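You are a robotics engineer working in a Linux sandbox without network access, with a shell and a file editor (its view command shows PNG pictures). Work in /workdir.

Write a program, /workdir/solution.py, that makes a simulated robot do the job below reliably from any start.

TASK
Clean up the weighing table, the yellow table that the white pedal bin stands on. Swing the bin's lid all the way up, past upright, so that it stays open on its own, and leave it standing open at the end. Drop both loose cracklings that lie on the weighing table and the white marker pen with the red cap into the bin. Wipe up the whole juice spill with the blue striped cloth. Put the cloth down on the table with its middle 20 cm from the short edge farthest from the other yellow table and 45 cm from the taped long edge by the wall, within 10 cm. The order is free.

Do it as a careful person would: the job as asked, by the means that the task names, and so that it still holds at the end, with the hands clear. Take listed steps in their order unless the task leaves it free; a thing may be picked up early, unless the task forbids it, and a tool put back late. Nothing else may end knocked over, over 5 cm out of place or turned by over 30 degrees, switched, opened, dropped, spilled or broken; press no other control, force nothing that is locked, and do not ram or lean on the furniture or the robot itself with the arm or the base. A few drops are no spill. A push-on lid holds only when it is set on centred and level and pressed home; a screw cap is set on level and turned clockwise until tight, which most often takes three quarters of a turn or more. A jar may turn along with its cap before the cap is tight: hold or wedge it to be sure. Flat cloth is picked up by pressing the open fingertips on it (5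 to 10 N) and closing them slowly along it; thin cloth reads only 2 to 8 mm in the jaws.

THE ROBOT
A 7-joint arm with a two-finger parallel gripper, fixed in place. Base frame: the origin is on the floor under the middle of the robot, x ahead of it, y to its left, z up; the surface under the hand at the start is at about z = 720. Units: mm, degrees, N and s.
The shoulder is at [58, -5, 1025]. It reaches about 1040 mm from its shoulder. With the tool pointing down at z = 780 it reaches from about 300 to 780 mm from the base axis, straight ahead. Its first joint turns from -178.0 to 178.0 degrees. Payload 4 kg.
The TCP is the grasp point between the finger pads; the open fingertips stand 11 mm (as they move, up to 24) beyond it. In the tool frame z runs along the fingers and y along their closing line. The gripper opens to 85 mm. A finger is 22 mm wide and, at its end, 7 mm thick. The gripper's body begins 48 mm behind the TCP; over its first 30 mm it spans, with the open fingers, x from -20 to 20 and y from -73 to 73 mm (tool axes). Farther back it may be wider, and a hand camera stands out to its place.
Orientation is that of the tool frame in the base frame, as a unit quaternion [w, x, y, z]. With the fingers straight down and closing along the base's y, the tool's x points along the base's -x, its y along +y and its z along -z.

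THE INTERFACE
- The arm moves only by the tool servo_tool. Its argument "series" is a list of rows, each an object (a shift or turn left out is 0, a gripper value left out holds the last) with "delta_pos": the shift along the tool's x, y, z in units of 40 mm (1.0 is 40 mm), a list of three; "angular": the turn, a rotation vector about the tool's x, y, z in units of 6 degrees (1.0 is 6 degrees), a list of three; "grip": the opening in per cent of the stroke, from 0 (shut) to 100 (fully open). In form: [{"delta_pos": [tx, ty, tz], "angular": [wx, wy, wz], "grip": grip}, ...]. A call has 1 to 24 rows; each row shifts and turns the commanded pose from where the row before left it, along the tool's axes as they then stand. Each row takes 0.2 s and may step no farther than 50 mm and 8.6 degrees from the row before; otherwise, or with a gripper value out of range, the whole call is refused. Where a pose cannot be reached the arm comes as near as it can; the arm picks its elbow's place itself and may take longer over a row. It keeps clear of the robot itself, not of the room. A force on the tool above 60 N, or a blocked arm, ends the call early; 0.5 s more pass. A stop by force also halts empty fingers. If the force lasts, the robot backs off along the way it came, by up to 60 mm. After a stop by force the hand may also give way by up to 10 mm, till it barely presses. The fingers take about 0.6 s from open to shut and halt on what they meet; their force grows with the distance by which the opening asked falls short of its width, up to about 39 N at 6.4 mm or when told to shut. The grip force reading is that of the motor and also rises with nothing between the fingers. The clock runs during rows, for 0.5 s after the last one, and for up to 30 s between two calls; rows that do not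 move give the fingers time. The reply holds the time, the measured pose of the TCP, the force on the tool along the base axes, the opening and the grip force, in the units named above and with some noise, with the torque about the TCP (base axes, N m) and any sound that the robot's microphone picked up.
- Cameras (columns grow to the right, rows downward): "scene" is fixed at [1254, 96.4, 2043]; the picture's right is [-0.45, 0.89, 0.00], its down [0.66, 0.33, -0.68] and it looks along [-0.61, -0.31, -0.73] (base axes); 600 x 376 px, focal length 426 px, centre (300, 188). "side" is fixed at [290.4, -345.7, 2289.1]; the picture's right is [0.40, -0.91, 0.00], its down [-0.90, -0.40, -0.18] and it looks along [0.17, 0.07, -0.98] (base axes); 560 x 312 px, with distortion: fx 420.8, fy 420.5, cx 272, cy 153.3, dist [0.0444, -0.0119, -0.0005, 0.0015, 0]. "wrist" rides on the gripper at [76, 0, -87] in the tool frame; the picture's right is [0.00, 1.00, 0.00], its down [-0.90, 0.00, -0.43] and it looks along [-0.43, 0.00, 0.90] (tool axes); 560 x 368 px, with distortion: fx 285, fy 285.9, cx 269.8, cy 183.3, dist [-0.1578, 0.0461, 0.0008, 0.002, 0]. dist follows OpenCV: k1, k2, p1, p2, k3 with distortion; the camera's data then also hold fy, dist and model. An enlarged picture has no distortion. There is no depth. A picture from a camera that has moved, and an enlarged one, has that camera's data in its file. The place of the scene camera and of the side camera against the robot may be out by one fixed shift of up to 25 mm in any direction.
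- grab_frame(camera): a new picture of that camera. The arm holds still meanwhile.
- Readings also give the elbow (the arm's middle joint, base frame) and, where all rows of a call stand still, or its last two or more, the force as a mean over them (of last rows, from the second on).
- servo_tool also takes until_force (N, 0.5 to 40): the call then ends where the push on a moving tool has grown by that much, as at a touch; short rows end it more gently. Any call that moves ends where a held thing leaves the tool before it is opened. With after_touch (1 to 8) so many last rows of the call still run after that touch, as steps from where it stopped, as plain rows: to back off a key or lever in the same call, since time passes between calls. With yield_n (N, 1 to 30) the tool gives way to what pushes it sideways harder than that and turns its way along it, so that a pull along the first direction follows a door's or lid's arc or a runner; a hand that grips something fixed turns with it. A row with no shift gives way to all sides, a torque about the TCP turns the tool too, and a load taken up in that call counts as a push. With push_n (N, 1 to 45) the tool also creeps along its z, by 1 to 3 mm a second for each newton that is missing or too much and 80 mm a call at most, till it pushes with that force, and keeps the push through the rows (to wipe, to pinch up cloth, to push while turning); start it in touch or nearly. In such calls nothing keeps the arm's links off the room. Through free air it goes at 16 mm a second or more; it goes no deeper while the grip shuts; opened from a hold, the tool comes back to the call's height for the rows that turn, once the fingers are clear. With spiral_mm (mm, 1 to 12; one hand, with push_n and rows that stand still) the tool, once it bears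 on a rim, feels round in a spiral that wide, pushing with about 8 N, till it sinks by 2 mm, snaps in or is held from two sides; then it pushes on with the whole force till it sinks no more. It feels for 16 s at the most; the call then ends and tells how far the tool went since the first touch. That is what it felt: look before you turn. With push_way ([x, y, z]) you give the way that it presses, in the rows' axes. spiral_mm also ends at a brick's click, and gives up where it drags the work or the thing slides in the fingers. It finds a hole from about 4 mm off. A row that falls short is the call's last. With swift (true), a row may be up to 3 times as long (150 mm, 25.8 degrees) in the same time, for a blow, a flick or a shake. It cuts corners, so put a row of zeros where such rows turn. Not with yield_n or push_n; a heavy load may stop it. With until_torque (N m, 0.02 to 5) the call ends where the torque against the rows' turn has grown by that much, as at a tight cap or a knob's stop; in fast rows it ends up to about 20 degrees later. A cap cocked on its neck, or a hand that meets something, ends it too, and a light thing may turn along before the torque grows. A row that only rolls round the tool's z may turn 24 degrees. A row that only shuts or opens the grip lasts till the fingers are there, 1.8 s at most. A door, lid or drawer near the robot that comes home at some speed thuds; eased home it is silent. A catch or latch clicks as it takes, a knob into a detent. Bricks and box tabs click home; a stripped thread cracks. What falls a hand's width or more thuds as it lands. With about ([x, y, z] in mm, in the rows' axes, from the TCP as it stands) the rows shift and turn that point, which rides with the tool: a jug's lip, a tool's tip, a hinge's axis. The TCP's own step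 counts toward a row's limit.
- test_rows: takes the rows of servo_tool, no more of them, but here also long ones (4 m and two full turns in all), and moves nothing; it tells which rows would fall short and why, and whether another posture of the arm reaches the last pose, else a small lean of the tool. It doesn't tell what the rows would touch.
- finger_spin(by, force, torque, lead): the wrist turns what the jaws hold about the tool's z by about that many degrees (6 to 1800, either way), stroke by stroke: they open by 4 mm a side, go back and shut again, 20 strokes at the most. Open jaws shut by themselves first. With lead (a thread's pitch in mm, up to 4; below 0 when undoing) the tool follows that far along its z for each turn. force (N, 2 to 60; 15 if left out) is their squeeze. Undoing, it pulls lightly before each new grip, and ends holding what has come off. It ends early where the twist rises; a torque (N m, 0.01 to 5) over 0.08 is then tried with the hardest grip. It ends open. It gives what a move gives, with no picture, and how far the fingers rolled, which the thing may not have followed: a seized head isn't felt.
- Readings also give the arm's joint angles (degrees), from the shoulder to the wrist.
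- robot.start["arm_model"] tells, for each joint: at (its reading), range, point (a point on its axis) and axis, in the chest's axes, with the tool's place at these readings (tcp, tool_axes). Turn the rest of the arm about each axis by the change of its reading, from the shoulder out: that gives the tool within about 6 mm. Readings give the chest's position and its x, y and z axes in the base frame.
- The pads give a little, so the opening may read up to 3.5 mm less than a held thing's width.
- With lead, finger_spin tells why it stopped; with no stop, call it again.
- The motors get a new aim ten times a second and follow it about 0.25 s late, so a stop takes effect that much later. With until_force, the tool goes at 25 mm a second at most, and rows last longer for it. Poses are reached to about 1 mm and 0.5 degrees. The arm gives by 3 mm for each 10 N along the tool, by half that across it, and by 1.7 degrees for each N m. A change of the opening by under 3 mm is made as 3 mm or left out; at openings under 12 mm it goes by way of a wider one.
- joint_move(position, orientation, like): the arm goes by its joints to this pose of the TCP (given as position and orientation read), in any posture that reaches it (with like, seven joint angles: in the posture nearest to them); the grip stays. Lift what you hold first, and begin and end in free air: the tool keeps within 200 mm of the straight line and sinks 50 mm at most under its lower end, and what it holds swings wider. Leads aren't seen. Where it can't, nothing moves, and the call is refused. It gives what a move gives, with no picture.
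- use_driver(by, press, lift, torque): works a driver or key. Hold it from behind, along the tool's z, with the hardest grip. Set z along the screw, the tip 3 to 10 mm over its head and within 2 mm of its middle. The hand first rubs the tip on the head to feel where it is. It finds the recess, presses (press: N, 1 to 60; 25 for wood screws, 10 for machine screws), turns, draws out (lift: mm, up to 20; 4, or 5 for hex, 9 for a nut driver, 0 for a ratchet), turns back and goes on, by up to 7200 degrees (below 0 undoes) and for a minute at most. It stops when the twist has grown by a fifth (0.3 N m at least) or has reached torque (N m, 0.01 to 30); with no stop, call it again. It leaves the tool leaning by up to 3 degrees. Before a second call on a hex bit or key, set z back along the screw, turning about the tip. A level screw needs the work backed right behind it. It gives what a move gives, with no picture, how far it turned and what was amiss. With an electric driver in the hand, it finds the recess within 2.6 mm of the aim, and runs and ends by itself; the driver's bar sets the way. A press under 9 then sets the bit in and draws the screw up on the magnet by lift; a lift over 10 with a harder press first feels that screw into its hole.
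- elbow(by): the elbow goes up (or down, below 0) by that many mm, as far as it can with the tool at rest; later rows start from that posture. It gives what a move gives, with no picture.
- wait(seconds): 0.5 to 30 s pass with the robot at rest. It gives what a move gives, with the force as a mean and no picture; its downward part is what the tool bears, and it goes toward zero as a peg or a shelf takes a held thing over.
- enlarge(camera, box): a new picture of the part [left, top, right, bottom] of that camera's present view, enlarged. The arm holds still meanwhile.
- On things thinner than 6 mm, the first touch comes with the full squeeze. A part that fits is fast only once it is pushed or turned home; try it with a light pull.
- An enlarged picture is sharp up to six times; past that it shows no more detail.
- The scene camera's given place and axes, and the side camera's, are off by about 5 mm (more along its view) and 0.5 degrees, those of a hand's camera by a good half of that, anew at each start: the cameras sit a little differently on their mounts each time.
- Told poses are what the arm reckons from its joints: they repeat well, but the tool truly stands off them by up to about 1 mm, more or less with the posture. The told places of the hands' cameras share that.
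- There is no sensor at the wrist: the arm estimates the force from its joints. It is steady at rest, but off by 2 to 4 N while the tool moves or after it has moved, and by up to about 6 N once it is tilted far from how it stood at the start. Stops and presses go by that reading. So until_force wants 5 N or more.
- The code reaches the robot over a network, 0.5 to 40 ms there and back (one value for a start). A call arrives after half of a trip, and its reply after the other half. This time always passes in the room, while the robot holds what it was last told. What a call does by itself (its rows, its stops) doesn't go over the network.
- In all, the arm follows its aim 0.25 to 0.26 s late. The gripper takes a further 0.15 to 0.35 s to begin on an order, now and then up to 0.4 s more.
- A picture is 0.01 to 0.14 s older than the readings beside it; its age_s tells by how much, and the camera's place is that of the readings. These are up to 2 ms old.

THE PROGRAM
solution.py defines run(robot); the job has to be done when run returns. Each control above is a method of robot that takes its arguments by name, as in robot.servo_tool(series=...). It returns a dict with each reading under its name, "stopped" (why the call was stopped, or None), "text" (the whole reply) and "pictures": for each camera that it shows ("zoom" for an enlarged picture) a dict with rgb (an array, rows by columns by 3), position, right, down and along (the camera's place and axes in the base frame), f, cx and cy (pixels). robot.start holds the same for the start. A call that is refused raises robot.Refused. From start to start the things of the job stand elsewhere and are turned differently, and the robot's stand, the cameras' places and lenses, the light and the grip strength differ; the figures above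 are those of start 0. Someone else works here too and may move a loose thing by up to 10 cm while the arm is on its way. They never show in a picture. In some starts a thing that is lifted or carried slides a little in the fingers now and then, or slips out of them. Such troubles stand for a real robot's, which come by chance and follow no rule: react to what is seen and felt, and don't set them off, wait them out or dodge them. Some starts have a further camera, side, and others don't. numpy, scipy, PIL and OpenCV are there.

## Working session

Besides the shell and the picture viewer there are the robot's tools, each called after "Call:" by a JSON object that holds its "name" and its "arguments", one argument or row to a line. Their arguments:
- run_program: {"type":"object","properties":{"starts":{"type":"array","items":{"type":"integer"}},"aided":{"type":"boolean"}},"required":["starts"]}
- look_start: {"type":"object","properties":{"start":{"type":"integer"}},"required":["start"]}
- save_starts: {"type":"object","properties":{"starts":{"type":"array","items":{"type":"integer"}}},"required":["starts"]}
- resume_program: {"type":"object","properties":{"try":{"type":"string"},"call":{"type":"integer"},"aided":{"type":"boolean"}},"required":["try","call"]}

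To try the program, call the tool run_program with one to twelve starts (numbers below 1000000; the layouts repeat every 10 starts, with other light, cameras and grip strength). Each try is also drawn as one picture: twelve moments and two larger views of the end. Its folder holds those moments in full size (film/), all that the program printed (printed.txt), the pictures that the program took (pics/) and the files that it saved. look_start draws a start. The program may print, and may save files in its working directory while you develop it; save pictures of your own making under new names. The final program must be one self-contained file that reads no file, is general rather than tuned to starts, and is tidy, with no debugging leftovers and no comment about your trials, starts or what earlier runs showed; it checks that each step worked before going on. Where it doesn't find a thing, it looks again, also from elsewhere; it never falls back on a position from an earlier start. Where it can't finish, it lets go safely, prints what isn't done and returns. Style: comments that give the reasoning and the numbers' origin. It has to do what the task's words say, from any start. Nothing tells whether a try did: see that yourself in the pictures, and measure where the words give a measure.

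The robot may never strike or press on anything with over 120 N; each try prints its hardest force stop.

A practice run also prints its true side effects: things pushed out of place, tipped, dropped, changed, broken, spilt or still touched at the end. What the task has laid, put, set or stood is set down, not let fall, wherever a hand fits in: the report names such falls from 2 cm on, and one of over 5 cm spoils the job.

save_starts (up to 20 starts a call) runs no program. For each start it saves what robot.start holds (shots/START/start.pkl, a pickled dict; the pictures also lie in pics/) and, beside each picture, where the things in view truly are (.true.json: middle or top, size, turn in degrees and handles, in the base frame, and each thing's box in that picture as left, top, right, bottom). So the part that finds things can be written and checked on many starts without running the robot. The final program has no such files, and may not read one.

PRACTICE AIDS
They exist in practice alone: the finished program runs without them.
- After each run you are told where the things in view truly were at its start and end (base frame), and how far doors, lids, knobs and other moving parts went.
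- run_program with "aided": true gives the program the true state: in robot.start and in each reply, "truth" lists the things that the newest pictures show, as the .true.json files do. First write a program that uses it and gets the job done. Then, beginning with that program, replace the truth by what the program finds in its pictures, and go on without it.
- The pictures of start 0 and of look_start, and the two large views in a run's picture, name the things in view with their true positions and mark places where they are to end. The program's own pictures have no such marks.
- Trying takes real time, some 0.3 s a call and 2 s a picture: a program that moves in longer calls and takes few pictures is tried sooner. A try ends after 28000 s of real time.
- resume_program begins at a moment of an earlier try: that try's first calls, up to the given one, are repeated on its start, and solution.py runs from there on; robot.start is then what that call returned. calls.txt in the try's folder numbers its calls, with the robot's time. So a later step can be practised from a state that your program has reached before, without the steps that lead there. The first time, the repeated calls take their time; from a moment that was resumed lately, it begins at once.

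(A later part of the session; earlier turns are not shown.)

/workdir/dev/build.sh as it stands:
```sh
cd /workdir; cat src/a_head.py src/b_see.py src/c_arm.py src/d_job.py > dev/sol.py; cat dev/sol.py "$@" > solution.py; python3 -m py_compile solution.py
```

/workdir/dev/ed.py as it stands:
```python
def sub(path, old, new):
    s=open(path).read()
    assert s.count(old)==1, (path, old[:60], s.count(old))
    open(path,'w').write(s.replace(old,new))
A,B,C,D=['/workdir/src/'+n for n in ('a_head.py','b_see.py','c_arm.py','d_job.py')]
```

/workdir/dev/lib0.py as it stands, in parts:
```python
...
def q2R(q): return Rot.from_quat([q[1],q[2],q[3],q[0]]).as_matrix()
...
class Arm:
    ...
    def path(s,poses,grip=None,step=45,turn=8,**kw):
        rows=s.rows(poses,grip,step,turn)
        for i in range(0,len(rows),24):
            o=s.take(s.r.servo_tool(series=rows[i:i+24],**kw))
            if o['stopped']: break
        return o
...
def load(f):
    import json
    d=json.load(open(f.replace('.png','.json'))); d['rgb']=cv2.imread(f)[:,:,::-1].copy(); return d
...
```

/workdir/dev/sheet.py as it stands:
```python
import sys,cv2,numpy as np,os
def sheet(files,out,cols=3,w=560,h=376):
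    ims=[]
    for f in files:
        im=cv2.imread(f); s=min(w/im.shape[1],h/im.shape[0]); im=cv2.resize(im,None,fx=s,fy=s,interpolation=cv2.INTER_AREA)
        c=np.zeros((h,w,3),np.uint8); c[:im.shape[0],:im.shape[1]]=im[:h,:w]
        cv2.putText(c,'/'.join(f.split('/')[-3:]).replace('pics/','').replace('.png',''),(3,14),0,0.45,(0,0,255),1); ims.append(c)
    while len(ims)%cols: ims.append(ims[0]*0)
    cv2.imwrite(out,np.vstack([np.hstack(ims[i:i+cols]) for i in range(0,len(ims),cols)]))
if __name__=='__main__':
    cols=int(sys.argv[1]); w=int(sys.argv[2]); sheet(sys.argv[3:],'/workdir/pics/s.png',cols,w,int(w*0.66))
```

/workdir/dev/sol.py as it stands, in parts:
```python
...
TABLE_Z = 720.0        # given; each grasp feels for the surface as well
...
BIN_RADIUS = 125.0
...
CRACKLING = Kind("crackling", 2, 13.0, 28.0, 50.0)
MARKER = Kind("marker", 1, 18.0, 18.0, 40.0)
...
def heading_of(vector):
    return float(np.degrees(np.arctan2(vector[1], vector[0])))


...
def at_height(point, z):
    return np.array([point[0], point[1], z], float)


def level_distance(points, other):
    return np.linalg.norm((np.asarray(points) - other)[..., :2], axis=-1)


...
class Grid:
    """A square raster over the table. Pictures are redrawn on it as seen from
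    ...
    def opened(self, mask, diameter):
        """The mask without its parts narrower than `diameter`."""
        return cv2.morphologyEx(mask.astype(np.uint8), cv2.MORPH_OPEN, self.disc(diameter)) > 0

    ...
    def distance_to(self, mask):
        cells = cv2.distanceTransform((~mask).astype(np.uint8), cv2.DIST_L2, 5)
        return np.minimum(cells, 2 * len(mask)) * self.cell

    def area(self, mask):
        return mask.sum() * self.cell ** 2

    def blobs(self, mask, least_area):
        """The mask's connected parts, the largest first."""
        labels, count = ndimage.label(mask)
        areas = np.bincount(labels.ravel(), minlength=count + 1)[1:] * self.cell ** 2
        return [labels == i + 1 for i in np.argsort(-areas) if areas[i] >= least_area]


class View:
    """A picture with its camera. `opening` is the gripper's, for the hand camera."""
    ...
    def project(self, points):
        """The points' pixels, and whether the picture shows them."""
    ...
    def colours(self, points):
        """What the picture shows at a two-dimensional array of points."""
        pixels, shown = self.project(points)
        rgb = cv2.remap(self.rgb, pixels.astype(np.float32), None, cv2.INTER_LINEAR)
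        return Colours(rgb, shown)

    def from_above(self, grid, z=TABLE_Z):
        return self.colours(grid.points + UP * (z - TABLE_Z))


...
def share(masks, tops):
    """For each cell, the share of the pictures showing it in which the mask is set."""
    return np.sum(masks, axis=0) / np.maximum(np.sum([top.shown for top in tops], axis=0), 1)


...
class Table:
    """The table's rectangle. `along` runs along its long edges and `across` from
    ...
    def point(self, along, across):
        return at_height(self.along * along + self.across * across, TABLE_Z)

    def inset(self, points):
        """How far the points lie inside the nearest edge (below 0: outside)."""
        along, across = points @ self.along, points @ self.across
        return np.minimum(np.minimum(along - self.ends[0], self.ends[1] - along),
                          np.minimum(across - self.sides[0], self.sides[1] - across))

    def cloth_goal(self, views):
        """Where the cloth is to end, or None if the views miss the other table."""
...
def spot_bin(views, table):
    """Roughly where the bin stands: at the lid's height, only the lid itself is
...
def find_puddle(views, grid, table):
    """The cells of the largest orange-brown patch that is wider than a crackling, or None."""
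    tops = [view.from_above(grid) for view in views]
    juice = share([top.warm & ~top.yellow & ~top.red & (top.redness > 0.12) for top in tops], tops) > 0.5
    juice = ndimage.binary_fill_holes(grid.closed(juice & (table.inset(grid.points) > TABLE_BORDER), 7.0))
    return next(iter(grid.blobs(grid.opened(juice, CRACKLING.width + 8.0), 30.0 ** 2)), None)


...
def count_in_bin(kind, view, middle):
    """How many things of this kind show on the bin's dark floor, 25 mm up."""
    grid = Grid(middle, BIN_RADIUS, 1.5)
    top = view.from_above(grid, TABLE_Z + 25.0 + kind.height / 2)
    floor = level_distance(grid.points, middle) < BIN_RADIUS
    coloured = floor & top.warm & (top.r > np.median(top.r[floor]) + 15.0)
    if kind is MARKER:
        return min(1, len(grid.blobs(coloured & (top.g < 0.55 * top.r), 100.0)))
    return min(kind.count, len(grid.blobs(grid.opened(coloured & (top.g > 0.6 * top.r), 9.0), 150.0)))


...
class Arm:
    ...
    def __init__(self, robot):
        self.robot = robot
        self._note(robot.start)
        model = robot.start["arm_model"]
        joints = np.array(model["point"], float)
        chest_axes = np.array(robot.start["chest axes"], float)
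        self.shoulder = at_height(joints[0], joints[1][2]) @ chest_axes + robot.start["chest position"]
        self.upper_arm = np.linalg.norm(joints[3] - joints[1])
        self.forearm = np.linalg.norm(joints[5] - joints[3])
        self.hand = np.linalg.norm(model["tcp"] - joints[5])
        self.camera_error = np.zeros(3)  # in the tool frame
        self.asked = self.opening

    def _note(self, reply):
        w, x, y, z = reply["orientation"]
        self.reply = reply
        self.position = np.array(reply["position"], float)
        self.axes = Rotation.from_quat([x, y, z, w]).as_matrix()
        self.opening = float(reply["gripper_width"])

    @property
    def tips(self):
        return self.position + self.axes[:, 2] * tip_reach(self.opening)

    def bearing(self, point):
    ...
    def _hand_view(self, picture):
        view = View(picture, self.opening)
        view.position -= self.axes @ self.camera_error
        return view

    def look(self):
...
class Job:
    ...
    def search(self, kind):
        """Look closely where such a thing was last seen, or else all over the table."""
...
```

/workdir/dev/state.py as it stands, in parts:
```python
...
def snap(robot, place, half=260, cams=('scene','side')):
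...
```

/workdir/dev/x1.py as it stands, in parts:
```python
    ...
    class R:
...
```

Call:
{"name": "resume_program", "arguments": {
  "try": "016_start42",
  "call": 110
}}

```text
start 42: the program ran to its end; ended at 223 s after 22 calls; force stops 0; side effects: dish cloth is still touched; picture: runs/017_start42/film.png
truly, at the start (base frame, mm): pedal bin lid middle [549.0, -469.0, 1083.0], turned to -0.0 degrees (shut 0.0, open 94.0); pork crackling middle [306.0, 132.0, 727.0], turned 3.0 degrees; pedal bin middle [550.0, -470.0, 892.0], turned -135.0 degrees; pork crackling middle [390.0, -109.0, 726.0], turned -170.0 degrees; marker pen middle [390.0, 170.0, 729.0], turned -180.0 degrees; dish cloth middle [649.0, -49.0, 721.0], its own corners [[825.0, -185.0, 721.0], [785.0, 116.0, 721.0], [483.0, 81.0, 721.0], [523.0, -219.0, 721.0]], 100% lying open; weighing table top [680.0, -300.0, 720.0], turned 90.0 degrees
truly, at the end (base frame, mm): pedal bin lid middle [655.0, -575.0, 1194.0], turned to 94.0 degrees (shut 0.0, open 94.0); pork crackling middle [490.0, -547.0, 751.0], turned 16.0 degrees; pedal bin middle [550.0, -470.0, 892.0], turned -135.0 degrees; pork crackling middle [501.0, -483.0, 750.0], turned 31.0 degrees; marker pen middle [558.0, -471.0, 753.0], turned 135.0 degrees; dish cloth middle [399.0, 164.0, 861.0], its own corners [[456.0, 101.0, 758.0], [453.0, 197.0, 775.0], [364.0, 217.0, 785.0], [327.0, 160.0, 770.0]], 15% lying open; weighing table top [680.0, -300.0, 720.0], turned 90.0 degrees
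truly, parts that move: pedal bin lid turns from 0 (shut) to 94 (open) degrees: -0 at the start, -0 to 94 on the way, 94 at the end; pedal turns from 0 (shut) to 6 (open) degrees: -0 at the start, -0 to -0 on the way, -0 at the end
[397.84139572 -27.00539255 720.        ] [362.  -69.8 720. ] [434.   16.2 720. ] [ 499.84139572 -129.00539255  720.        ]
202.6 [397.8, 161.5, 953.3]
205.8 [398.3, 16.4, 761.7]
207.8 [398.8, 16.5, 747.8]
213.1 [393.1, -25.5, 747.2]
218.5 [393.0, -81.6, 747.0]
219.5 [365.1, -82.0, 747.1]
223.4 [395.5, 161.2, 950.3]
```

```bash
cd /workdir && P=runs/017_start42/pics; python3 dev/sheet.py 4 400 $(ls $P/*.png | grep -v 000_ | tail -14)
```

```text
(no output)
```

View /workdir/pics/s.png

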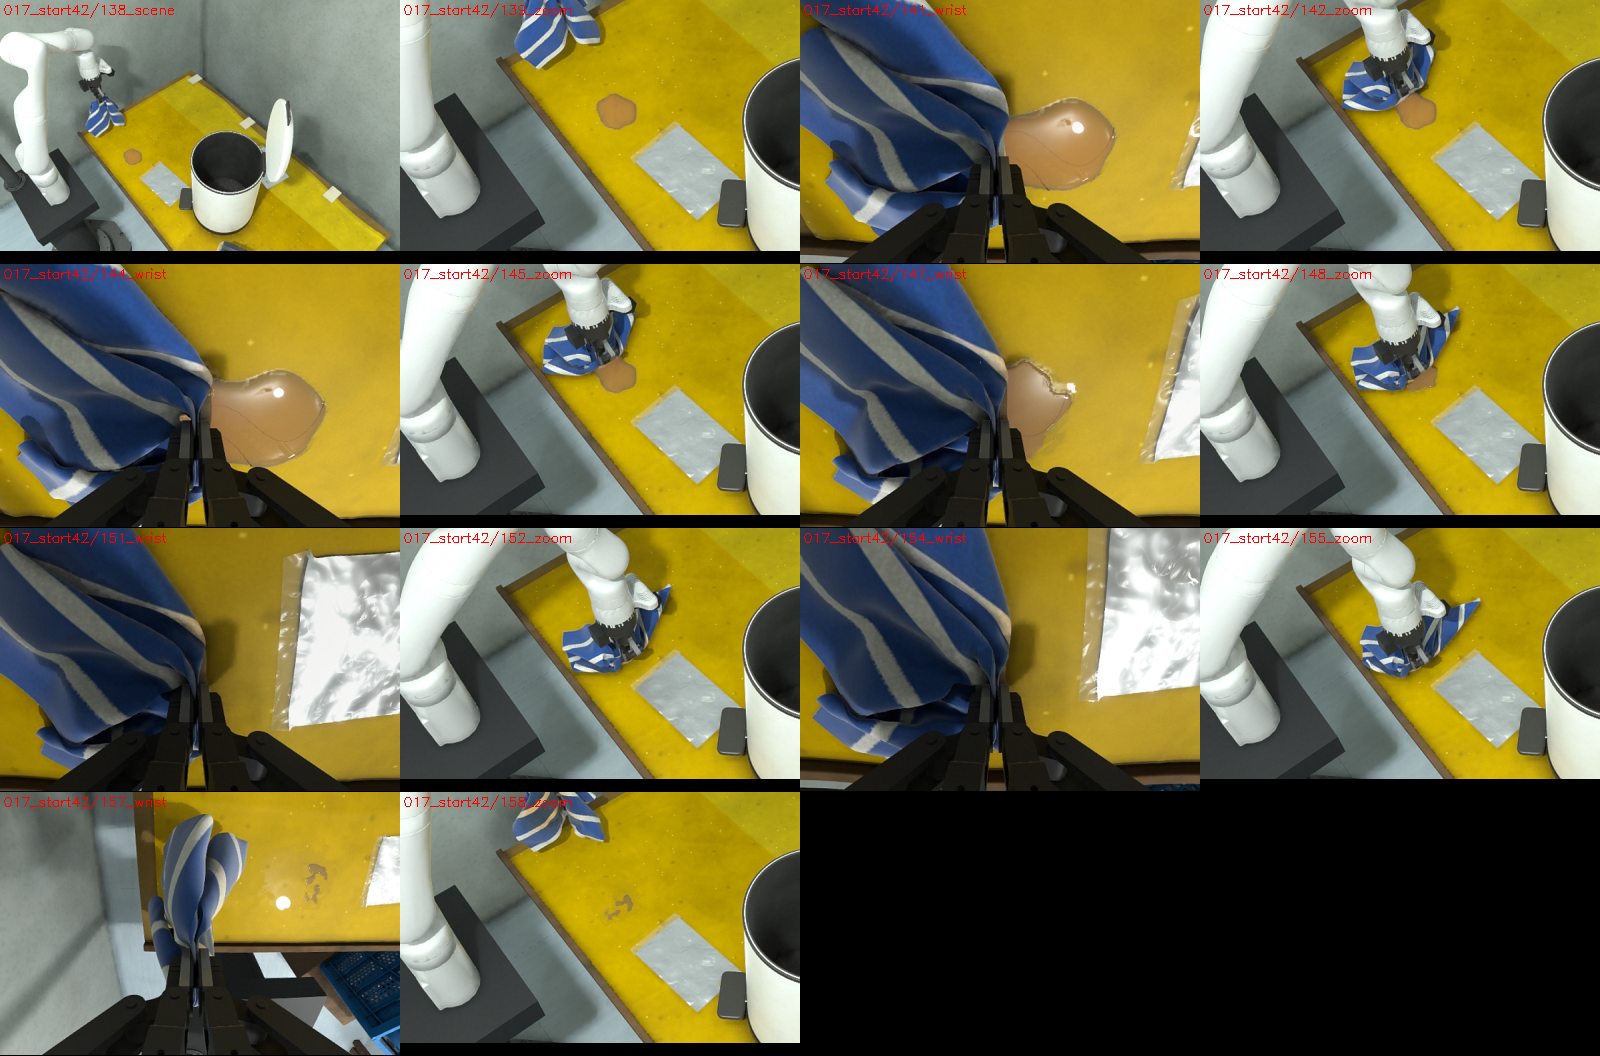

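```bash
cd /workdir && cat > dev/x2.py <<'EOF'
def run(robot):
    robot.grab_frame(camera='wrist'); snap(robot,np.array([400,0,720.]),220)
EOF
sh dev/build.sh dev/state.py dev/x2.py
```

```text
(no output)
```

Call:
{"name": "resume_program", "arguments": {
  "try": "016_start42",
  "call": 113
}}

```text
start 42: the program ran to its end; ended at 207 s after 5 calls; force stops 0; side effects: dish cloth is still touched; dish cloth was laid on the spill, not wiped over it; picture: runs/018_start42/film.png
truly, at the start (base frame, mm): pedal bin lid middle [549.0, -469.0, 1083.0], turned to -0.0 degrees (shut 0.0, open 94.0); pork crackling middle [306.0, 132.0, 727.0], turned 3.0 degrees; pedal bin middle [550.0, -470.0, 892.0], turned -135.0 degrees; pork crackling middle [390.0, -109.0, 726.0], turned -170.0 degrees; marker pen middle [390.0, 170.0, 729.0], turned -180.0 degrees; dish cloth middle [649.0, -49.0, 721.0], its own corners [[825.0, -185.0, 721.0], [785.0, 116.0, 721.0], [483.0, 81.0, 721.0], [523.0, -219.0, 721.0]], 100% lying open; weighing table top [680.0, -300.0, 720.0], turned 90.0 degrees
truly, at the end (base frame, mm): pedal bin lid middle [655.0, -575.0, 1194.0], turned to 94.0 degrees (shut 0.0, open 94.0); pork crackling middle [490.0, -547.0, 751.0], turned 16.0 degrees; pedal bin middle [550.0, -470.0, 892.0], turned -135.0 degrees; pork crackling middle [501.0, -483.0, 750.0], turned 31.0 degrees; marker pen middle [558.0, -471.0, 753.0], turned 135.0 degrees; dish cloth middle [405.0, 71.0, 732.0], its own corners [[468.0, 104.0, 725.0], [453.0, 174.0, 721.0], [365.0, 170.0, 721.0], [327.0, 116.0, 729.0]], 29% lying open; weighing table top [680.0, -300.0, 720.0], turned 90.0 degrees; flat pouch middle [431.0, -235.0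, 722.0]; pedal middle [444.0, -364.0, 759.0], turned to -0.0 degrees (shut 0.0, open 6.0)
truly, parts that move: pedal bin lid turns from 0 (shut) to 94 (open) degrees: -0 at the start, -0 to 94 on the way, 94 at the end; pedal turns from 0 (shut) to 6 (open) degrees: -0 at the start, -0 to -0 on the way, -0 at the end
```

Call:
{"name": "resume_program", "arguments": {
  "try": "016_start42",
  "call": 116
}}

```text
start 42: the program ran to its end; ended at 219 s after 5 calls; force stops 0; side effects: dish cloth is still touched; picture: runs/019_start42/film.png
truly, at the start (base frame, mm): pedal bin lid middle [549.0, -469.0, 1083.0], turned to -0.0 degrees (shut 0.0, open 94.0); pork crackling middle [306.0, 132.0, 727.0], turned 3.0 degrees; pedal bin middle [550.0, -470.0, 892.0], turned -135.0 degrees; pork crackling middle [390.0, -109.0, 726.0], turned -170.0 degrees; marker pen middle [390.0, 170.0, 729.0], turned -180.0 degrees; dish cloth middle [649.0, -49.0, 721.0], its own corners [[825.0, -185.0, 721.0], [785.0, 116.0, 721.0], [483.0, 81.0, 721.0], [523.0, -219.0, 721.0]], 100% lying open; weighing table top [680.0, -300.0, 720.0], turned 90.0 degrees
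truly, at the end (base frame, mm): pedal bin lid middle [655.0, -575.0, 1194.0], turned to 94.0 degrees (shut 0.0, open 94.0); pork crackling middle [490.0, -547.0, 751.0], turned 16.0 degrees; pedal bin middle [550.0, -470.0, 892.0], turned -135.0 degrees; pork crackling middle [501.0, -483.0, 750.0], turned 31.0 degrees; marker pen middle [558.0, -471.0, 753.0], turned 135.0 degrees; dish cloth middle [405.0, -37.0, 729.0], its own corners [[570.0, -64.0, 721.0], [504.0, 14.0, 721.0], [425.0, 50.0, 721.0], [354.0, 59.0, 727.0]], 30% lying open; weighing table top [680.0, -300.0, 720.0], turned 90.0 degrees; flat pouch middle [431.0, -235.0, 722.0]; pedal middle [444.0, -364.0, 759.0], turned to -0.0 degrees (shut 0.0, open 6.0)
truly, parts that move: pedal bin lid turns from 0 (shut) to 94 (open) degrees: -0 at the start, -0 to 94 on the way, 94 at the end; pedal turns from 0 (shut) to 6 (open) degrees: -0 at the start, -0 to -0 on the way, -0 at the end
```

```bash
cd /workdir; python3 dev/sheet.py 3 480 $(ls runs/01[89]_start42/pics/*.png | grep -v 000_ | grep -E "wrist|zoom")
```

```text
(no output)
```

View /workdir/pics/s.png

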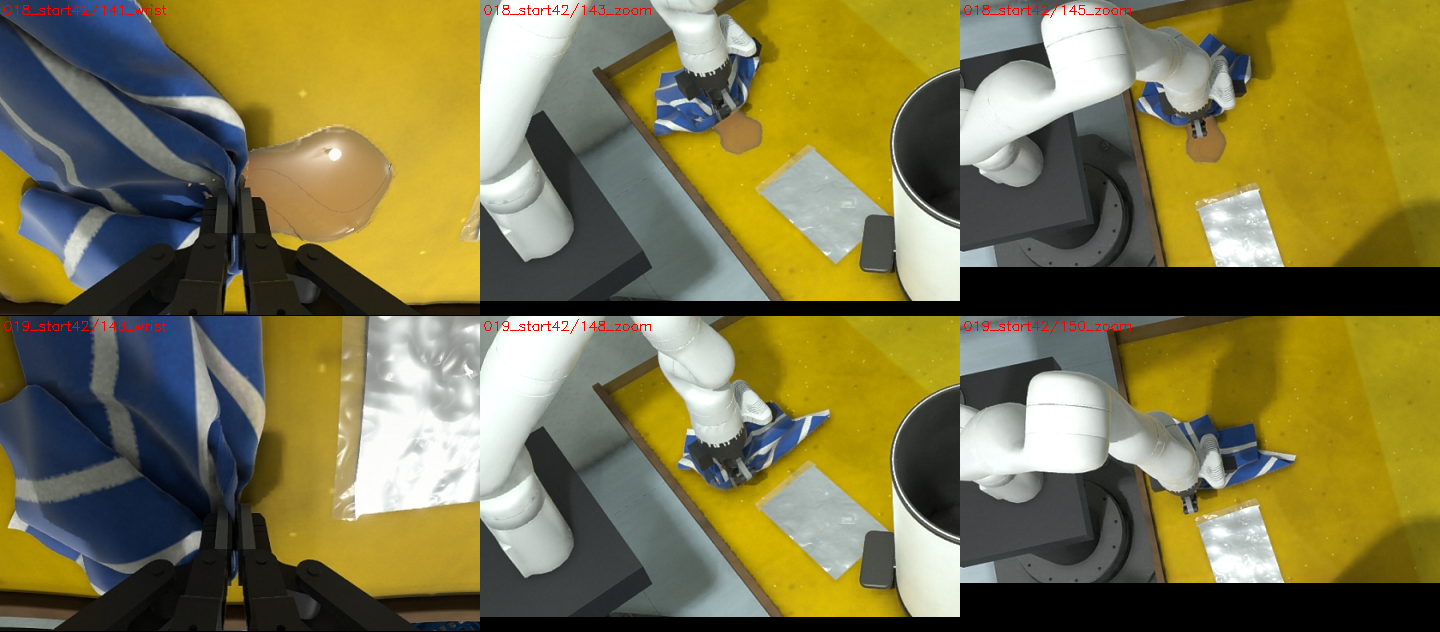

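```bash
cd /workdir && for d in runs/016_start* runs/017*; do echo $d $(stat -c %y $d/pics/000_wrist.png | cut -c12-19) $(stat -c %y $d/film.png | cut -c12-19); done; nproc; grep -nE "carry_to_bin|bin_one|one_more|pick" runs/016_start45/trace.txt | head -14 | cut -c1-170; python3 - <<'EOF'
import glob,json
for p in sorted(glob.glob('runs/016_start45/pics/*wrist.json')):
    d=json.load(open(p)); x,y,z=d['position']
    if abs(x-500)<80 and abs(y+470)<80: print(p.split('/')[-1],[round(v) for v in d['position']],end='; ')
EOF
```

```text
runs/016_start40 00:00:00 00:00:00
runs/016_start41 00:00:00 00:00:00
runs/016_start42 00:00:00 00:00:00
runs/016_start43 00:00:00 00:00:00
runs/016_start44 00:00:00 00:00:00
runs/016_start45 00:00:00 00:00:00
runs/016_start46 00:00:00 00:00:00
runs/016_start47 00:00:00 00:00:00
runs/016_start48 00:00:00 00:00:00
runs/016_start49 00:00:00 00:00:00
runs/017_start42 00:00:00
2
12:  81.4 pick(crackling,View,None,pts2313[ 278.5 -207.8  720. ]) -> None | tips [ 279.3 -207.   764.4] w 25.6 q [-48  29  -5 132   8  19  53] F 10
15:  92.5 carry_to_bin() -> EXC stopped in row 11: the held thing left the tool; the commanded pose is now the measured one | tips [ 513.4 -437.4 1153.2] w 14.8 q [-40  3
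16:  92.5 bin_one(crackling) -> EXC stopped in row 11: the held thing left the tool; the commanded pose is now the measured one | tips [ 513.4 -437.4 1153.2] w 14.8 q [-4
18:  93.2 one_more_in_bin(crackling) -> False | tips [ 499.2 -468.7 1167.2] w 85.2 q [-42  36  14  34 -10  92   4] F 0
25: 112.6 pick(crackling,View,None,pts1977[305.4  77.8 720. ]) -> None | tips [305.   77.5 766.6] w 24.8 q [ 12  28 -15 137  33  22  26] F 9
29: 123.9 carry_to_bin() -> None | tips [ 503.1 -471.8 1153.2] w 24.8 q [-44  36   9  34  -7  92   3] F 9
30: 128.8 bin_one(crackling) -> None | tips [ 500.5 -469.5 1165.4] w 84.8 q [-44  36   9  34  -7  92   3] F 0
36: 149.7 pick(marker,View,[-1.  0.  0.],pts6000[340.5 169.5 720. ]) -> None | tips [340.4 169.5 764.6] w 16.8 q [ 25  30  -7 128  10  22 -41] F 13
40: 161.2 carry_to_bin() -> None | tips [ 502.9 -471.4 1154. ] w 16.8 q [-48  36  -3  34   2  92  -1] F 13
41: 166.0 bin_one(marker) -> None | tips [ 499.5 -468.8 1167.2] w 84.8 q [-48  36  -2  35   2  91   0] F 0
48: 193.3 one_more_in_bin(crackling) -> False | tips [ 496.7 -468.1 1168.2] w 84.8 q [-47  35   0  36   0  90   0] F 0
49: 193.3 bin_one(crackling) -> EXC it was found neither on the table nor in the bin | tips [ 496.7 -468.1 1168.2] w 84.8 q [-47  35   0  36   0  90   0] F 0
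57: 221.8 one_more_in_bin(crackling) -> False | tips [ 496.2 -468.6 1167.5] w 84.8 q [-50  35  -6  36   3  91  -1] F 0
58: 221.8 bin_one(crackling) -> EXC it was found neither on the table nor in the bin | tips [ 496.2 -468.6 1167.5] w 84.8 q [-50  35  -6  36   3  91  -1] F 0
028_wrist.json [436, -406, 1390]; 065_wrist.json [528, -500, 1283]; 085_wrist.json [530, -499, 1282]; 108_wrist.json [530, -498, 1284]; 139_wrist.json [525, -498, 1284]; 165_wrist.json [525, -499, 1283]; 191_wrist.json [529, -499, 1283]; 217_wrist.json [528, -499, 1285]; 243_wrist.json [525, -499, 1282]; 268_wrist.json [528, -496, 1284]; 294_wrist.json [527, -498, 1281]; 319_wrist.json [526, -500, 1280]; 346_wrist.json [526, -500, 1282]; 372_wrist.json [527, -500, 1282]; 397_wrist.json [528, -499, 1282]; stat: cannot statx 'runs/017_start42/pics/000_wrist.png': No such file or directory
```

```bash
cd /workdir && P=runs/016_start45/pics; python3 dev/sheet.py 2 700 $P/065_wrist.png $P/139_wrist.png
```

```text
(no output)
```

View /workdir/pics/s.png

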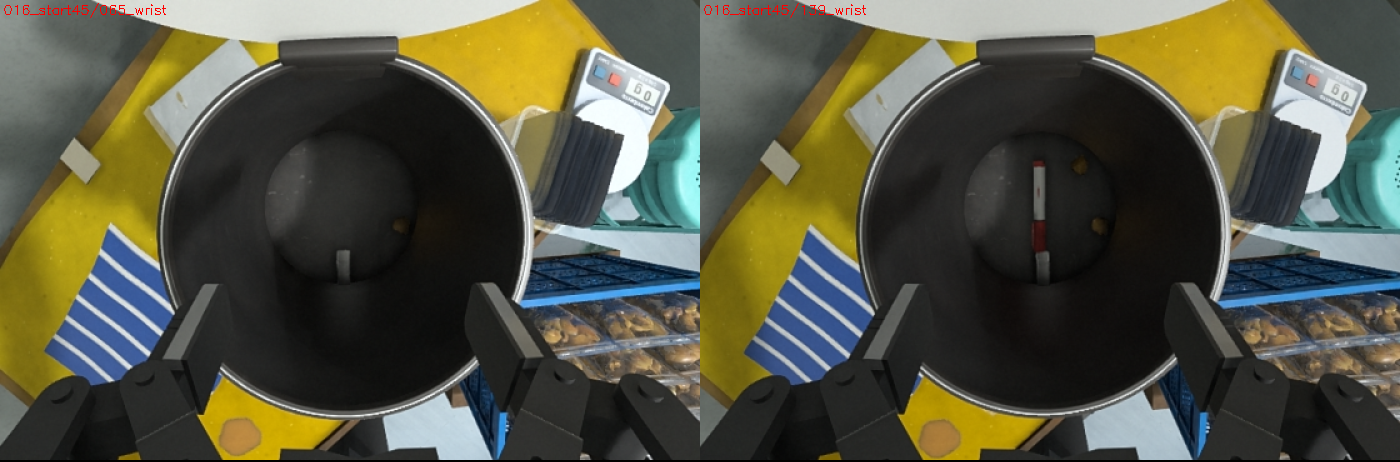

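```bash
cd /workdir && cat > dev/t10.py <<'EOF'
import glob,cv2,numpy as np,re,sys
sys.path.insert(0,'dev')
from lib0 import load
import sol
seen={}
for p in sorted(glob.glob('shots/*/pics/000_wrist.png'))+sorted(glob.glob('runs/*/pics/000_wrist.png')):
    s=int(re.search(r'(?:shots/|start)(\d+)',p).group(1)); seen[s]=p
for s,p in sorted(seen.items()):
    d=load(p); rgb=d['rgb'].astype(float)
    h,w=rgb.shape[:2]; u,v=np.meshgrid(np.arange(w),np.arange(h))
    x=np.abs(u-d['cx'])/d['f']; y=(v-d['cy'])/d['f']
    m=(np.abs(x-0.58)<0.06)&(np.abs(y-0.5)<0.06)
    c=np.median(rgb[m],0); c=rgb[m&(rgb.max(-1)<c.max()*1.5)].mean(0)
    lo,hi=rgb.min(-1),rgb.max(-1)
    g=(lo>0.65*hi)&(hi<245)&(lo>60); k=rgb[g]; kk=np.median(k/k[:,1:2],0)
    cov=(rgb[...,2]<0.25*rgb[...,0])&(rgb[...,1]>0.6*rgb[...,0])&(rgb[...,0]>60); cc=np.median(rgb[cov],0)
    print(s,'finger %3.0f r/g %.2f b/g %.2f'%(c[1],c[0]/c[1],c[2]/c[1]),'| grey r/g %.2f b/g %.2f'%(kk[0],kk[2]),'| cover',cc,'g/r %.2f'%(cc[1]/cc[0]))
EOF
python3 dev/t10.py
```

```text
0 finger  37 r/g 1.04 b/g 0.89 | grey r/g 1.00 b/g 0.90 | cover [183. 147.  14.] g/r 0.80
1 finger  47 r/g 0.95 b/g 0.99 | grey r/g 0.94 b/g 0.97 | cover [214. 182.  24.] g/r 0.85
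2 finger  34 r/g 0.96 b/g 0.97 | grey r/g 0.94 b/g 0.96 | cover [162. 138.  16.] g/r 0.85
3 finger  45 r/g 1.02 b/g 0.98 | grey r/g 0.97 b/g 0.97 | cover [176. 144.  15.] g/r 0.82
4 finger  36 r/g 0.97 b/g 0.94 | grey r/g 0.95 b/g 0.93 | cover [168. 141.  16.] g/r 0.84
5 finger  33 r/g 0.94 b/g 0.99 | grey r/g 0.92 b/g 0.97 | cover [145. 125.  14.] g/r 0.86
6 finger  40 r/g 0.91 b/g 1.06 | grey r/g 0.89 b/g 1.04 | cover [164. 146.  20.] g/r 0.89
7 finger  45 r/g 1.03 b/g 0.93 | grey r/g 1.01 b/g 0.92 | cover [215. 175.  20.] g/r 0.81
8 finger  42 r/g 0.92 b/g 1.00 | grey r/g 0.91 b/g 0.98 | cover [181. 158.  22.] g/r 0.87
9 finger  44 r/g 0.95 b/g 0.97 | grey r/g 0.94 b/g 0.95 | cover [200. 170.  21.] g/r 0.85
10 finger  41 r/g 0.94 b/g 0.98 | grey r/g 0.92 b/g 0.96 | cover [190. 164.  23.] g/r 0.86
11 finger  40 r/g 0.98 b/g 0.98 | grey r/g 0.96 b/g 0.96 | cover [177. 147.  16.] g/r 0.83
12 finger  36 r/g 0.95 b/g 1.01 | grey r/g 0.93 b/g 0.99 | cover [157. 135.  17.] g/r 0.86
13 finger  50 r/g 1.03 b/g 0.90 | grey r/g 0.98 b/g 0.90 | cover [192. 155.  13.] g/r 0.81
14 finger  37 r/g 0.94 b/g 1.02 | grey r/g 0.93 b/g 0.99 | cover [164. 142.  18.] g/r 0.87
15 finger  35 r/g 1.05 b/g 0.92 | grey r/g 1.02 b/g 0.91 | cover [193. 151.  16.] g/r 0.78
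16 finger  45 r/g 1.01 b/g 0.93 | grey r/g 0.96 b/g 0.93 | cover [181. 149.  14.] g/r 0.82
17 finger  33 r/g 1.01 b/g 0.97 | grey r/g 0.98 b/g 0.96 | cover [165. 138.  17.] g/r 0.84
18 finger  34 r/g 1.07 b/g 0.91 | grey r/g 1.03 b/g 0.91 | cover [171. 133.  13.] g/r 0.78
19 finger  29 r/g 1.13 b/g 0.87 | grey r/g 1.07 b/g 0.88 | cover [174. 131.  10.] g/r 0.75
20 finger  41 r/g 0.98 b/g 0.95 | grey r/g 0.96 b/g 0.94 | cover [195. 162.  20.] g/r 0.83
21 finger  53 r/g 0.97 b/g 0.98 | grey r/g 0.95 b/g 0.96 | cover [244. 204.  26.] g/r 0.84
22 finger  35 r/g 0.92 b/g 1.08 | grey r/g 0.90 b/g 1.04 | cover [160. 140.  20.] g/r 0.88
23 finger  45 r/g 0.97 b/g 0.97 | grey r/g 0.93 b/g 0.96 | cover [170. 145.  15.] g/r 0.85
24 finger  33 r/g 0.94 b/g 1.04 | grey r/g 0.93 b/g 1.01 | cover [148. 127.  16.] g/r 0.86
25 finger  45 r/g 0.99 b/g 0.97 | grey r/g 0.96 b/g 0.95 | cover [208. 173.  22.] g/r 0.83
26 finger  45 r/g 1.02 b/g 0.96 | grey r/g 0.98 b/g 0.95 | cover [187. 152.  16.] g/r 0.81
27 finger  40 r/g 0.93 b/g 1.00 | grey r/g 0.92 b/g 0.98 | cover [177. 157.  19.] g/r 0.89
28 finger  46 r/g 0.94 b/g 1.02 | grey r/g 0.92 b/g 1.00 | cover [192. 167.  25.] g/r 0.87
29 finger  29 r/g 0.99 b/g 0.98 | grey r/g 0.97 b/g 0.97 | cover [165. 136.  15.] g/r 0.82
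30 finger  37 r/g 1.00 b/g 0.95 | grey r/g 0.98 b/g 0.94 | cover [190. 155.  18.] g/r 0.82
31 finger  34 r/g 0.95 b/g 0.98 | grey r/g 0.94 b/g 0.97 | cover [202. 170.  21.] g/r 0.84
32 finger  40 r/g 1.03 b/g 0.92 | grey r/g 0.99 b/g 0.91 | cover [192. 156.  16.] g/r 0.81
33 finger  49 r/g 0.97 b/g 0.97 | grey r/g 0.93 b/g 0.97 | cover [183. 156.  19.] g/r 0.85
34 finger  37 r/g 0.91 b/g 1.01 | grey r/g 0.90 b/g 0.98 | cover [161. 143.  18.] g/r 0.89
35 finger  35 r/g 1.00 b/g 0.96 | grey r/g 0.98 b/g 0.95 | cover [199. 162.  20.] g/r 0.81
36 finger  48 r/g 1.01 b/g 0.96 | grey r/g 0.97 b/g 0.96 | cover [184. 151.  17.] g/r 0.82
37 finger  28 r/g 0.98 b/g 0.92 | grey r/g 0.97 b/g 0.93 | cover [167. 141.  14.] g/r 0.84
38 finger  35 r/g 1.01 b/g 0.94 | grey r/g 0.98 b/g 0.93 | cover [158. 128.  13.] g/r 0.81
39 finger  35 r/g 1.00 b/g 0.98 | grey r/g 0.97 b/g 0.95 | cover [174. 143.  14.] g/r 0.82
40 finger  37 r/g 1.00 b/g 0.96 | grey r/g 0.97 b/g 0.95 | cover [176. 144.  17.] g/r 0.82
41 finger  38 r/g 0.94 b/g 0.98 | grey r/g 0.93 b/g 0.97 | cover [192. 163.  20.] g/r 0.85
42 finger  47 r/g 0.97 b/g 0.96 | grey r/g 0.94 b/g 0.94 | cover [192. 162.  20.] g/r 0.84
43 finger  43 r/g 0.98 b/g 0.98 | grey r/g 0.94 b/g 0.97 | cover [167. 142.  15.] g/r 0.85
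44 finger  33 r/g 0.98 b/g 0.96 | grey r/g 0.95 b/g 0.94 | cover [155. 130.  14.] g/r 0.84
45 finger  37 r/g 0.96 b/g 0.97 | grey r/g 0.94 b/g 0.95 | cover [191. 161.  19.] g/r 0.84
46 finger  50 r/g 0.97 b/g 1.00 | grey r/g 0.93 b/g 0.99 | cover [181. 156.  19.] g/r 0.86
47 finger  29 r/g 0.97 b/g 0.91 | grey r/g 0.95 b/g 0.91 | cover [144. 123.  10.] g/r 0.85
48 finger  33 r/g 1.11 b/g 0.87 | grey r/g 1.06 b/g 0.88 | cover [182. 137.  13.] g/r 0.75
49 finger  31 r/g 1.01 b/g 0.92 | grey r/g 0.99 b/g 0.92 | cover [170. 138.  13.] g/r 0.81
```

Call:
{"name": "save_starts", "arguments": {
  "starts": [1000,1001,1002,1003,1004,1005,1006,1007,1008,1009,1010,1011,1012,1013,1014,1015,1016,1017,1018,1019]
}}

```text
shots/1000: start.pkl, pics/000_scene.true.json, pics/000_wrist.true.json, pics/000_side.true.json
shots/1001: start.pkl, pics/000_scene.true.json, pics/000_wrist.true.json, pics/000_side.true.json
shots/1002: start.pkl, pics/000_scene.true.json, pics/000_wrist.true.json, pics/000_side.true.json
shots/1003: start.pkl, pics/000_scene.true.json, pics/000_wrist.true.json, pics/000_side.true.json
shots/1004: start.pkl, pics/000_scene.true.json, pics/000_wrist.true.json, pics/000_side.true.json
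shots/1005: start.pkl, pics/000_scene.true.json, pics/000_wrist.true.json, pics/000_side.true.json
shots/1006: start.pkl, pics/000_scene.true.json, pics/000_wrist.true.json, pics/000_side.true.json
shots/1007: start.pkl, pics/000_scene.true.json, pics/000_wrist.true.json, pics/000_side.true.json
shots/1008: start.pkl, pics/000_scene.true.json, pics/000_wrist.true.json, pics/000_side.true.json
shots/1009: start.pkl, pics/000_scene.true.json, pics/000_wrist.true.json, pics/000_side.true.json
shots/1010: start.pkl, pics/000_scene.true.json, pics/000_wrist.true.json, pics/000_side.true.json
shots/1011: start.pkl, pics/000_scene.true.json, pics/000_wrist.true.json, pics/000_side.true.json
shots/1012: start.pkl, pics/000_scene.true.json, pics/000_wrist.true.json, pics/000_side.true.json
shots/1013: start.pkl, pics/000_scene.true.json, pics/000_wrist.true.json, pics/000_side.true.json
shots/1014: start.pkl, pics/000_scene.true.json, pics/000_wrist.true.json, pics/000_side.true.json
shots/1015: start.pkl, pics/000_scene.true.json, pics/000_wrist.true.json, pics/000_side.true.json
shots/1016: start.pkl, pics/000_scene.true.json, pics/000_wrist.true.json, pics/000_side.true.json
shots/1017: start.pkl, pics/000_scene.true.json, pics/000_wrist.true.json, pics/000_side.true.json
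shots/1018: start.pkl, pics/000_scene.true.json, pics/000_wrist.true.json, pics/000_side.true.json
shots/1019: start.pkl, pics/000_scene.true.json, pics/000_wrist.true.json, pics/000_side.true.json
```

```bash
cd /workdir && cat > dev/t11.py <<'EOF'
import glob,cv2,numpy as np,re,sys,pickle
sys.path.insert(0,'dev')
from lib0 import q2R
import sol
rows=[]
for p in sorted(glob.glob('shots/*/start.pkl')):
    s=int(p.split('/')[1]); st=pickle.load(open(p,'rb')); d=st['pictures']['wrist']; R=q2R(st['orientation']); P=np.array(st['position'])
    y,z=np.meshgrid(np.r_[-44:-33,34:45],np.arange(-46.,-37))
    k=np.dstack([np.full(y.shape,20),y,z])@R.T+P
    v=sol.View(d); c=v.colours(k); m=np.array([x[c.shown].mean() for x in (c.r,c.g,c.b)])
    g=cv2.cvtColor(d['rgb'],cv2.COLOR_RGB2GRAY).astype(float)
    sharp=np.percentile(np.hypot(cv2.Sobel(g,-1,1,0),cv2.Sobel(g,-1,0,1)),99.5)/np.percentile(g,90)
    top=v.from_above(sol.Grid((500,0),400,4))
    rows.append([s,*(R.T@(d['position']-P)),d['f'],c.shown.mean(),c.high.max()/np.median(c.high),m[0]/m[1],m[2]/m[1],top.light,sharp,c.g.std(),len(st['pictures'])])
    if s==0:
        im=d['rgb'][:,:,::-1].copy()
        for q in v.project(k)[0].reshape(-1,2): im[int(q[1]),int(q[0])]=(0,0,255)
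        cv2.imwrite('pics/k.png',im)
rows=np.array(rows); np.set_printoptions(precision=2,suppress=True,linewidth=170)
print('s camxyz f shown max/med r/g b/g light sharp noise ncam')
print(rows.min(0)); print(rows.max(0)); print(rows[rows.argmin(0),0]); print(rows[rows.argmax(0),0])
EOF
python3 dev/t11.py
```

```text
s camxyz f shown max/med r/g b/g light sharp noise ncam
[  0.    74.93  -1.4  -87.35 285.     1.     1.17   0.9    0.85 137.     1.87   5.08   3.  ]
[1019.     77.7     1.4   -85.7   285.      1.      4.68    1.14    1.08  211.      3.25   29.73    3.  ]
[   0. 1012. 1005. 1009.    0.    0.   16.    6.   19. 1005. 1000. 1014.    0.]
[1019. 1014. 1004. 1006.    0.    0. 1019.   19. 1017.    7.   12. 1008.    0.]
```

View /workdir/pics/k.png

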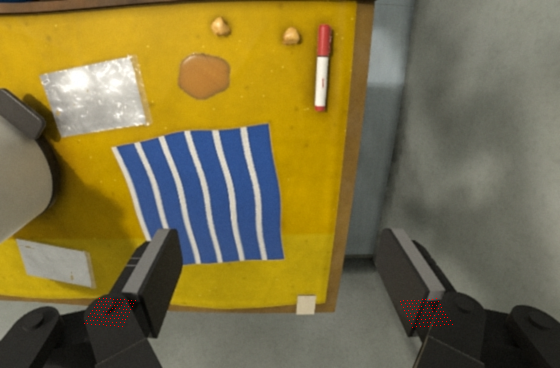

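```bash
cd /workdir && cat > /tmp/e2.py <<'EOF'
exec(open('dev/ed.py').read())
# white balance
sub(C,'''        self.asked = self.opening

''','''        self.asked = self.opening
        self.colour_gains = self._white_balance(View(robot.start["pictures"]["wrist"]))

    def _white_balance(self, view):
        """The gains that take out the hand camera's colour cast, which can make
        white look tan. The links of the open fingers are a neutral black."""
        y, z = np.meshgrid(np.r_[-46:-35, 36:47], np.arange(-52.0, -44.0))
        seen = view.colours(np.dstack([np.full(y.shape, 20.0), y, z]) @ self.axes.T + self.position)
        black = seen.high <= 1.5 * np.median(seen.high)
        means = np.array([channel[black].mean() + 1.0 for channel in (seen.r, seen.g, seen.b)])
        return np.clip(means[1] / means, 0.8, 1.25)

''')
sub(C,'''        view.position -= self.axes @ self.camera_error
''','''        view.position -= self.axes @ self.camera_error
        view.rgb = np.minimum(np.rint(view.rgb * self.colour_gains), 255).astype(np.uint8)
''')
# puddle
sub(B,'''    """The cells of the largest orange-brown patch that is wider than a crackling, or None."""''',
'''    """The cells of the largest orange-brown patch that is wider than a crackling
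    and lies on the cover, or None."""''')
sub(B,'''    return next(iter(grid.blobs(grid.opened(juice, CRACKLING.width + 8.0), 30.0 ** 2)), None)
''','''    cover = share([top.yellow | top.blue for top in tops], tops) > 0.5
    for patch in grid.blobs(grid.opened(juice, CRACKLING.width + 8.0), 30.0 ** 2):
        if cover[np.abs(grid.distance_to(patch) - 14.0) < 6.0].mean() > 0.6:
            return patch
    return None
''')
# count in bin
sub(B,'''    """How many things of this kind show on the bin's dark floor, 25 mm up."""
    grid = Grid(middle, BIN_RADIUS, 1.5)
    top = view.from_above(grid, TABLE_Z + 25.0 + kind.height / 2)
    floor = level_distance(grid.points, middle) < BIN_RADIUS
    coloured = floor & top.warm & (top.r > np.median(top.r[floor]) + 15.0)
    if kind is MARKER:
        return min(1, len(grid.blobs(coloured & (top.g < 0.55 * top.r), 100.0)))
    return min(kind.count, len(grid.blobs(grid.opened(coloured & (top.g > 0.6 * top.r), 9.0), 150.0)))
''','''    """How many things of this kind show on the bin's floor, 25 mm up. In its
    shade they are no brighter than the floor, but that is grey."""
    grid = Grid(middle, BIN_RADIUS, 1.0)
    top = view.from_above(grid, TABLE_Z + 25.0 + kind.height / 2)
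    r, g, b = (cv2.GaussianBlur(channel, (0, 0), 1.5) for channel in (top.r, top.g, top.b))
    coloured = (level_distance(grid.points, middle) < BIN_RADIUS) & (r - b > np.maximum(0.35 * r, 8.0))
    red = coloured & (r - g > 0.7 * (r - b))
    if kind is MARKER:
        return min(1, len(grid.blobs(grid.opened(red, 7.0), 150.0)))
    tan = grid.blobs(grid.opened(coloured & ~red, 11.0), 200.0)
    # Two that touch make one patch of twice the size.
    return min(kind.count, sum(1 + (grid.area(patch) > 1.2 * kind.width ** 2) for patch in tan))
''')
EOF
python3 /tmp/e2.py; sh dev/build.sh; cat > dev/wb.py <<'EOF'
import glob,cv2,numpy as np,re,sys,json,os
sys.path.insert(0,'/workdir/dev')
from lib0 import load
import sol
from sol import *
np.set_printoptions(precision=1,suppress=True,linewidth=170)
CAMAX=np.array([[0,1,0],[-0.9,0,-0.43],[-0.43,0,0.9]]); CAMAX/=np.linalg.norm(CAMAX,axis=1)[:,None]
def gains(folder):
    d=load(folder+'/pics/000_wrist.png'); v=View(d)
    a=object.__new__(Arm); a.axes=v.axes.T@CAMAX; a.position=v.position-a.axes@[76,0,-87]
    return a._white_balance(v)
def wv(p,g,opening=85.):
    v=View(load(p),opening); v.rgb=np.minimum(np.rint(v.rgb*g),255).astype(np.uint8); return v
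BINS={0:(600,-470),1:(550,-520),2:(550,-470),4:(550,-470),8:(550,-470),5:(500,-470),7:(500,-470),9:(500,-470),3:(21,-686),6:(21,-686)}
def startof(f): return int(re.search(r'start(\d+)',f).group(1))
EOF
cat > dev/t12.py <<'EOF'
from wb import *
tiles=[]
for f in sorted(glob.glob('runs/01[0-6]_start*')):
    if not os.path.exists(f+'/pics/000_wrist.png'): continue
    g=gains(f); b=at_height(BINS[startof(f)%10],720); out=[]
    for p in sorted(glob.glob(f+'/pics/*wrist.json')):
        d=json.load(open(p))
        if level_distance(d['position'],b)<70 and d['position'][2]<1320:
            v=wv(p[:-5]+'.png',g,None); out.append('%d%d'%(count_in_bin(CRACKLING,v,b),count_in_bin(MARKER,v,b)))
    print(f[5:],' '.join(out),end=' | ')
EOF
python3 dev/t12.py
```

```text
010_start30  | 010_start33  | 010_start35 20 20 21 | 011_start30 20 20 10 | 011_start31 20 20 00 | 011_start32 20 10 21 | 011_start33 20 20 21 | 011_start34 20 20 00 | 011_start36 20 10 21 | 011_start37 20 00 21 | 011_start38 20 20 10 | 011_start39 20 20 20 | 012_start35  | 012_start39  | 013_start32 20 00 | 013_start33 20 20 00 | 013_start35 20 11 21 | 013_start36 20 20 20 | 013_start37 20 10 | 013_start39 20 10 21 | 014_start20  | 014_start21  | 014_start25  | 014_start29  | 014_start30  | 014_start31  | 014_start35  | 014_start39  | 015_start23 20 00 21 | 015_start24 20 20 00 | 015_start26 20 20 00 | 015_start28 20 20 20 | 015_start32 00 21 21 | 015_start35 20 01 21 | 015_start37 20 20 20 | 015_start39 20 20 11 | 016_start40 20 00 21 | 016_start41 20 20 10 | 016_start42 20 20 00 | 016_start43 20 20 00 | 016_start44 20 20 00 | 016_start45 10 20 11 21 21 21 21 21 21 21 21 21 21 21 | 016_start46 20 20 00 | 016_start47 20 20 00 | 016_start48  | 016_start49 20 20 00 | 
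```

```bash
cd /workdir && cat > dev/t13.py <<'EOF'
from wb import *
import time
done=set()
GO={0:(570,50),1:(520,0),2:(520,50),4:(520,50),8:(520,50),5:(470,50),7:(470,50),9:(470,50),3:(367,-297),6:(367,-297)}
CR={0:[(391,116),(374,5)],1:[(335,42),(335,-190)],2:[(306,132),(390,-109)],3:[(346,-46),(150,-229)],4:[(377,231),(306,-204)],5:[(304,79),(276,-207)],6:[(316,-232),(140,-211)],7:[(353,233),(275,-283)],8:[(470,224),(416,81)],9:[(285,-117),(275,-186)]}
for f in sorted(glob.glob(sys.argv[1]))[::-1]:
    s=startof(f)
    if s in done or not os.path.exists(f+'/pics/000_wrist.png'): continue
    done.add(s); g=gains(f)
    pics=sorted(glob.glob(f+'/pics/*.png')); wr=[p for p in pics if 'wrist' in p]
    views=[wv(p,g) for p in wr[2:8]]; fixed=[View(load(p)) for p in pics if '000_s' in p]
    if len(sys.argv)>2: fixed=fixed[:1]
    t=Table(views+fixed); goal=t.cloth_goal(views+fixed); b=spot_bin(views+fixed,t)
    grid=Grid(t.point(t.ends.mean(),t.sides.mean()),750.,2.)
    pud=find_puddle(views,grid,t)
    G=Grid(t.point(t.ends.mean(), t.sides.mean()), 2000.0, 10.0)
    y=G.opened(np.any([v.from_above(G).yellow for v in views+fixed],axis=0)&(t.inset(G.points)<-100),50.)
    ar=[int(np.sqrt(G.area(x))) for x in G.blobs(y,0)]
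    print(s,'goal',None if goal is None else np.rint(goal[:2]-GO[s%10]),ar,'bin',np.rint(b[:2]-BINS[s%10]),'pud',None if pud is None else (np.rint(grid.points[pud].mean(0)[:2]),int(grid.area(pud))))
EOF
python3 dev/t13.py 'runs/01[1-6]_start*' noside
```

```text
49 goal [5. 3.] [197, 182, 64] bin [4. 2.] pud (array([350., -26.]), 4788)
48 goal [-6. -4.] [176, 176, 46] bin [-9.  6.] pud (array([396., -25.]), 4976)
47 goal [5. 5.] [215, 199] bin [0. 6.] pud (array([356., -23.]), 4800)
46 goal [ 3. -1.] [152, 56] bin [ 3. -2.] pud (array([ 230., -268.]), 4892)
45 goal [ 0. -5.] [219, 203, 41] bin [-2. -4.] pud (array([354., -33.]), 5004)
44 goal [ 0. -2.] [212, 164, 46] bin [-7.  0.] pud (array([401., -27.]), 5004)
43 goal [-2.  4.] [183] bin [4. 7.] pud (array([ 227., -266.]), 4964)
42 goal None [147, 81, 59, 55] bin [-10.   4.] pud (array([394., -28.]), 5044)
41 goal [0. 0.] [195, 177] bin [-4.  1.] pud (array([404., -75.]), 5048)
40 goal [5. 7.] [210, 165, 41] bin [-2.  4.] pud (array([452., -25.]), 5068)
39 goal [0. 0.] [648, 332, 324, 234, 123, 75, 60] bin [-4. -2.] pud (array([353., -30.]), 5000)
37 goal [14. 38.] [194, 135, 52] bin [3. 2.] pud (array([355., -24.]), 4828)
35 goal [ 0. -4.] [233, 206, 55] bin [-2. -0.] pud (array([351., -28.]), 4904)
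32 goal [3. 1.] [206, 177, 56] bin [-9.  8.] pud (array([395., -29.]), 5056)
28 goal [ 6. -1.] [180, 134, 71] bin [ 1. -0.] pud (array([404., -29.]), 5008)
26 goal [-6. -0.] [192, 41] bin [4. 7.] pud (array([ 226., -267.]), 4864)
24 goal [-1.  2.] [214, 198, 55] bin [-6.  4.] pud (array([398., -28.]), 5008)
23 goal [ 3. -1.] [186] bin [ 7. -0.] pud (array([ 230., -268.]), 4960)Traceback (most recent call last):
  File "/workdir/dev/t13.py", line 19, in <module>
    print(s,'goal',None if goal is None else np.rint(goal[:2]-GO[s%10]),ar,'bin',np.rint(b[:2]-BINS[s%10]),'pud',None if pud is None else (np.rint(grid.points[pud].mean(0)[:2]),int(grid.area(pud))))
                                                                                         ~^^^^
TypeError: 'NoneType' object is not subscriptable
```

```bash
cd /workdir && cat > dev/t14.py <<'EOF'
from wb import *
out=[]
for f in ['runs/015_start39','runs/015_start37']:
    g=gains(f); pics=sorted(glob.glob(f+'/pics/*.png')); wr=[p for p in pics if 'wrist' in p]
    views=[wv(p,g) for p in wr[2:8]]; fixed=[View(load(p)) for p in pics if '000_s' in p][:1]
    t=Table(views+fixed); print(t.ends,t.sides,heading_of(t.across))
    G=Grid((600,-500),1500,5.)
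    tops=[v.from_above(G) for v in views+fixed]
    im=np.dstack([share([x.warm for x in tops],tops),share([x.yellow for x in tops],tops),np.any([x.yellow for x in tops],0)])*255
    out.append(np.vstack([im[::-1,:600].astype(np.uint8),cv2.resize(fixed[0].rgb[:,:,::-1],(600,376))]))
cv2.imwrite('pics/k.png',np.hstack(out))
EOF
python3 dev/t14.py
```

```text
[-985.  250.] [215. 920.] -7.016709298534876e-15
[-980.   290.9] [220.1 933.8] -0.33703613281250433
```

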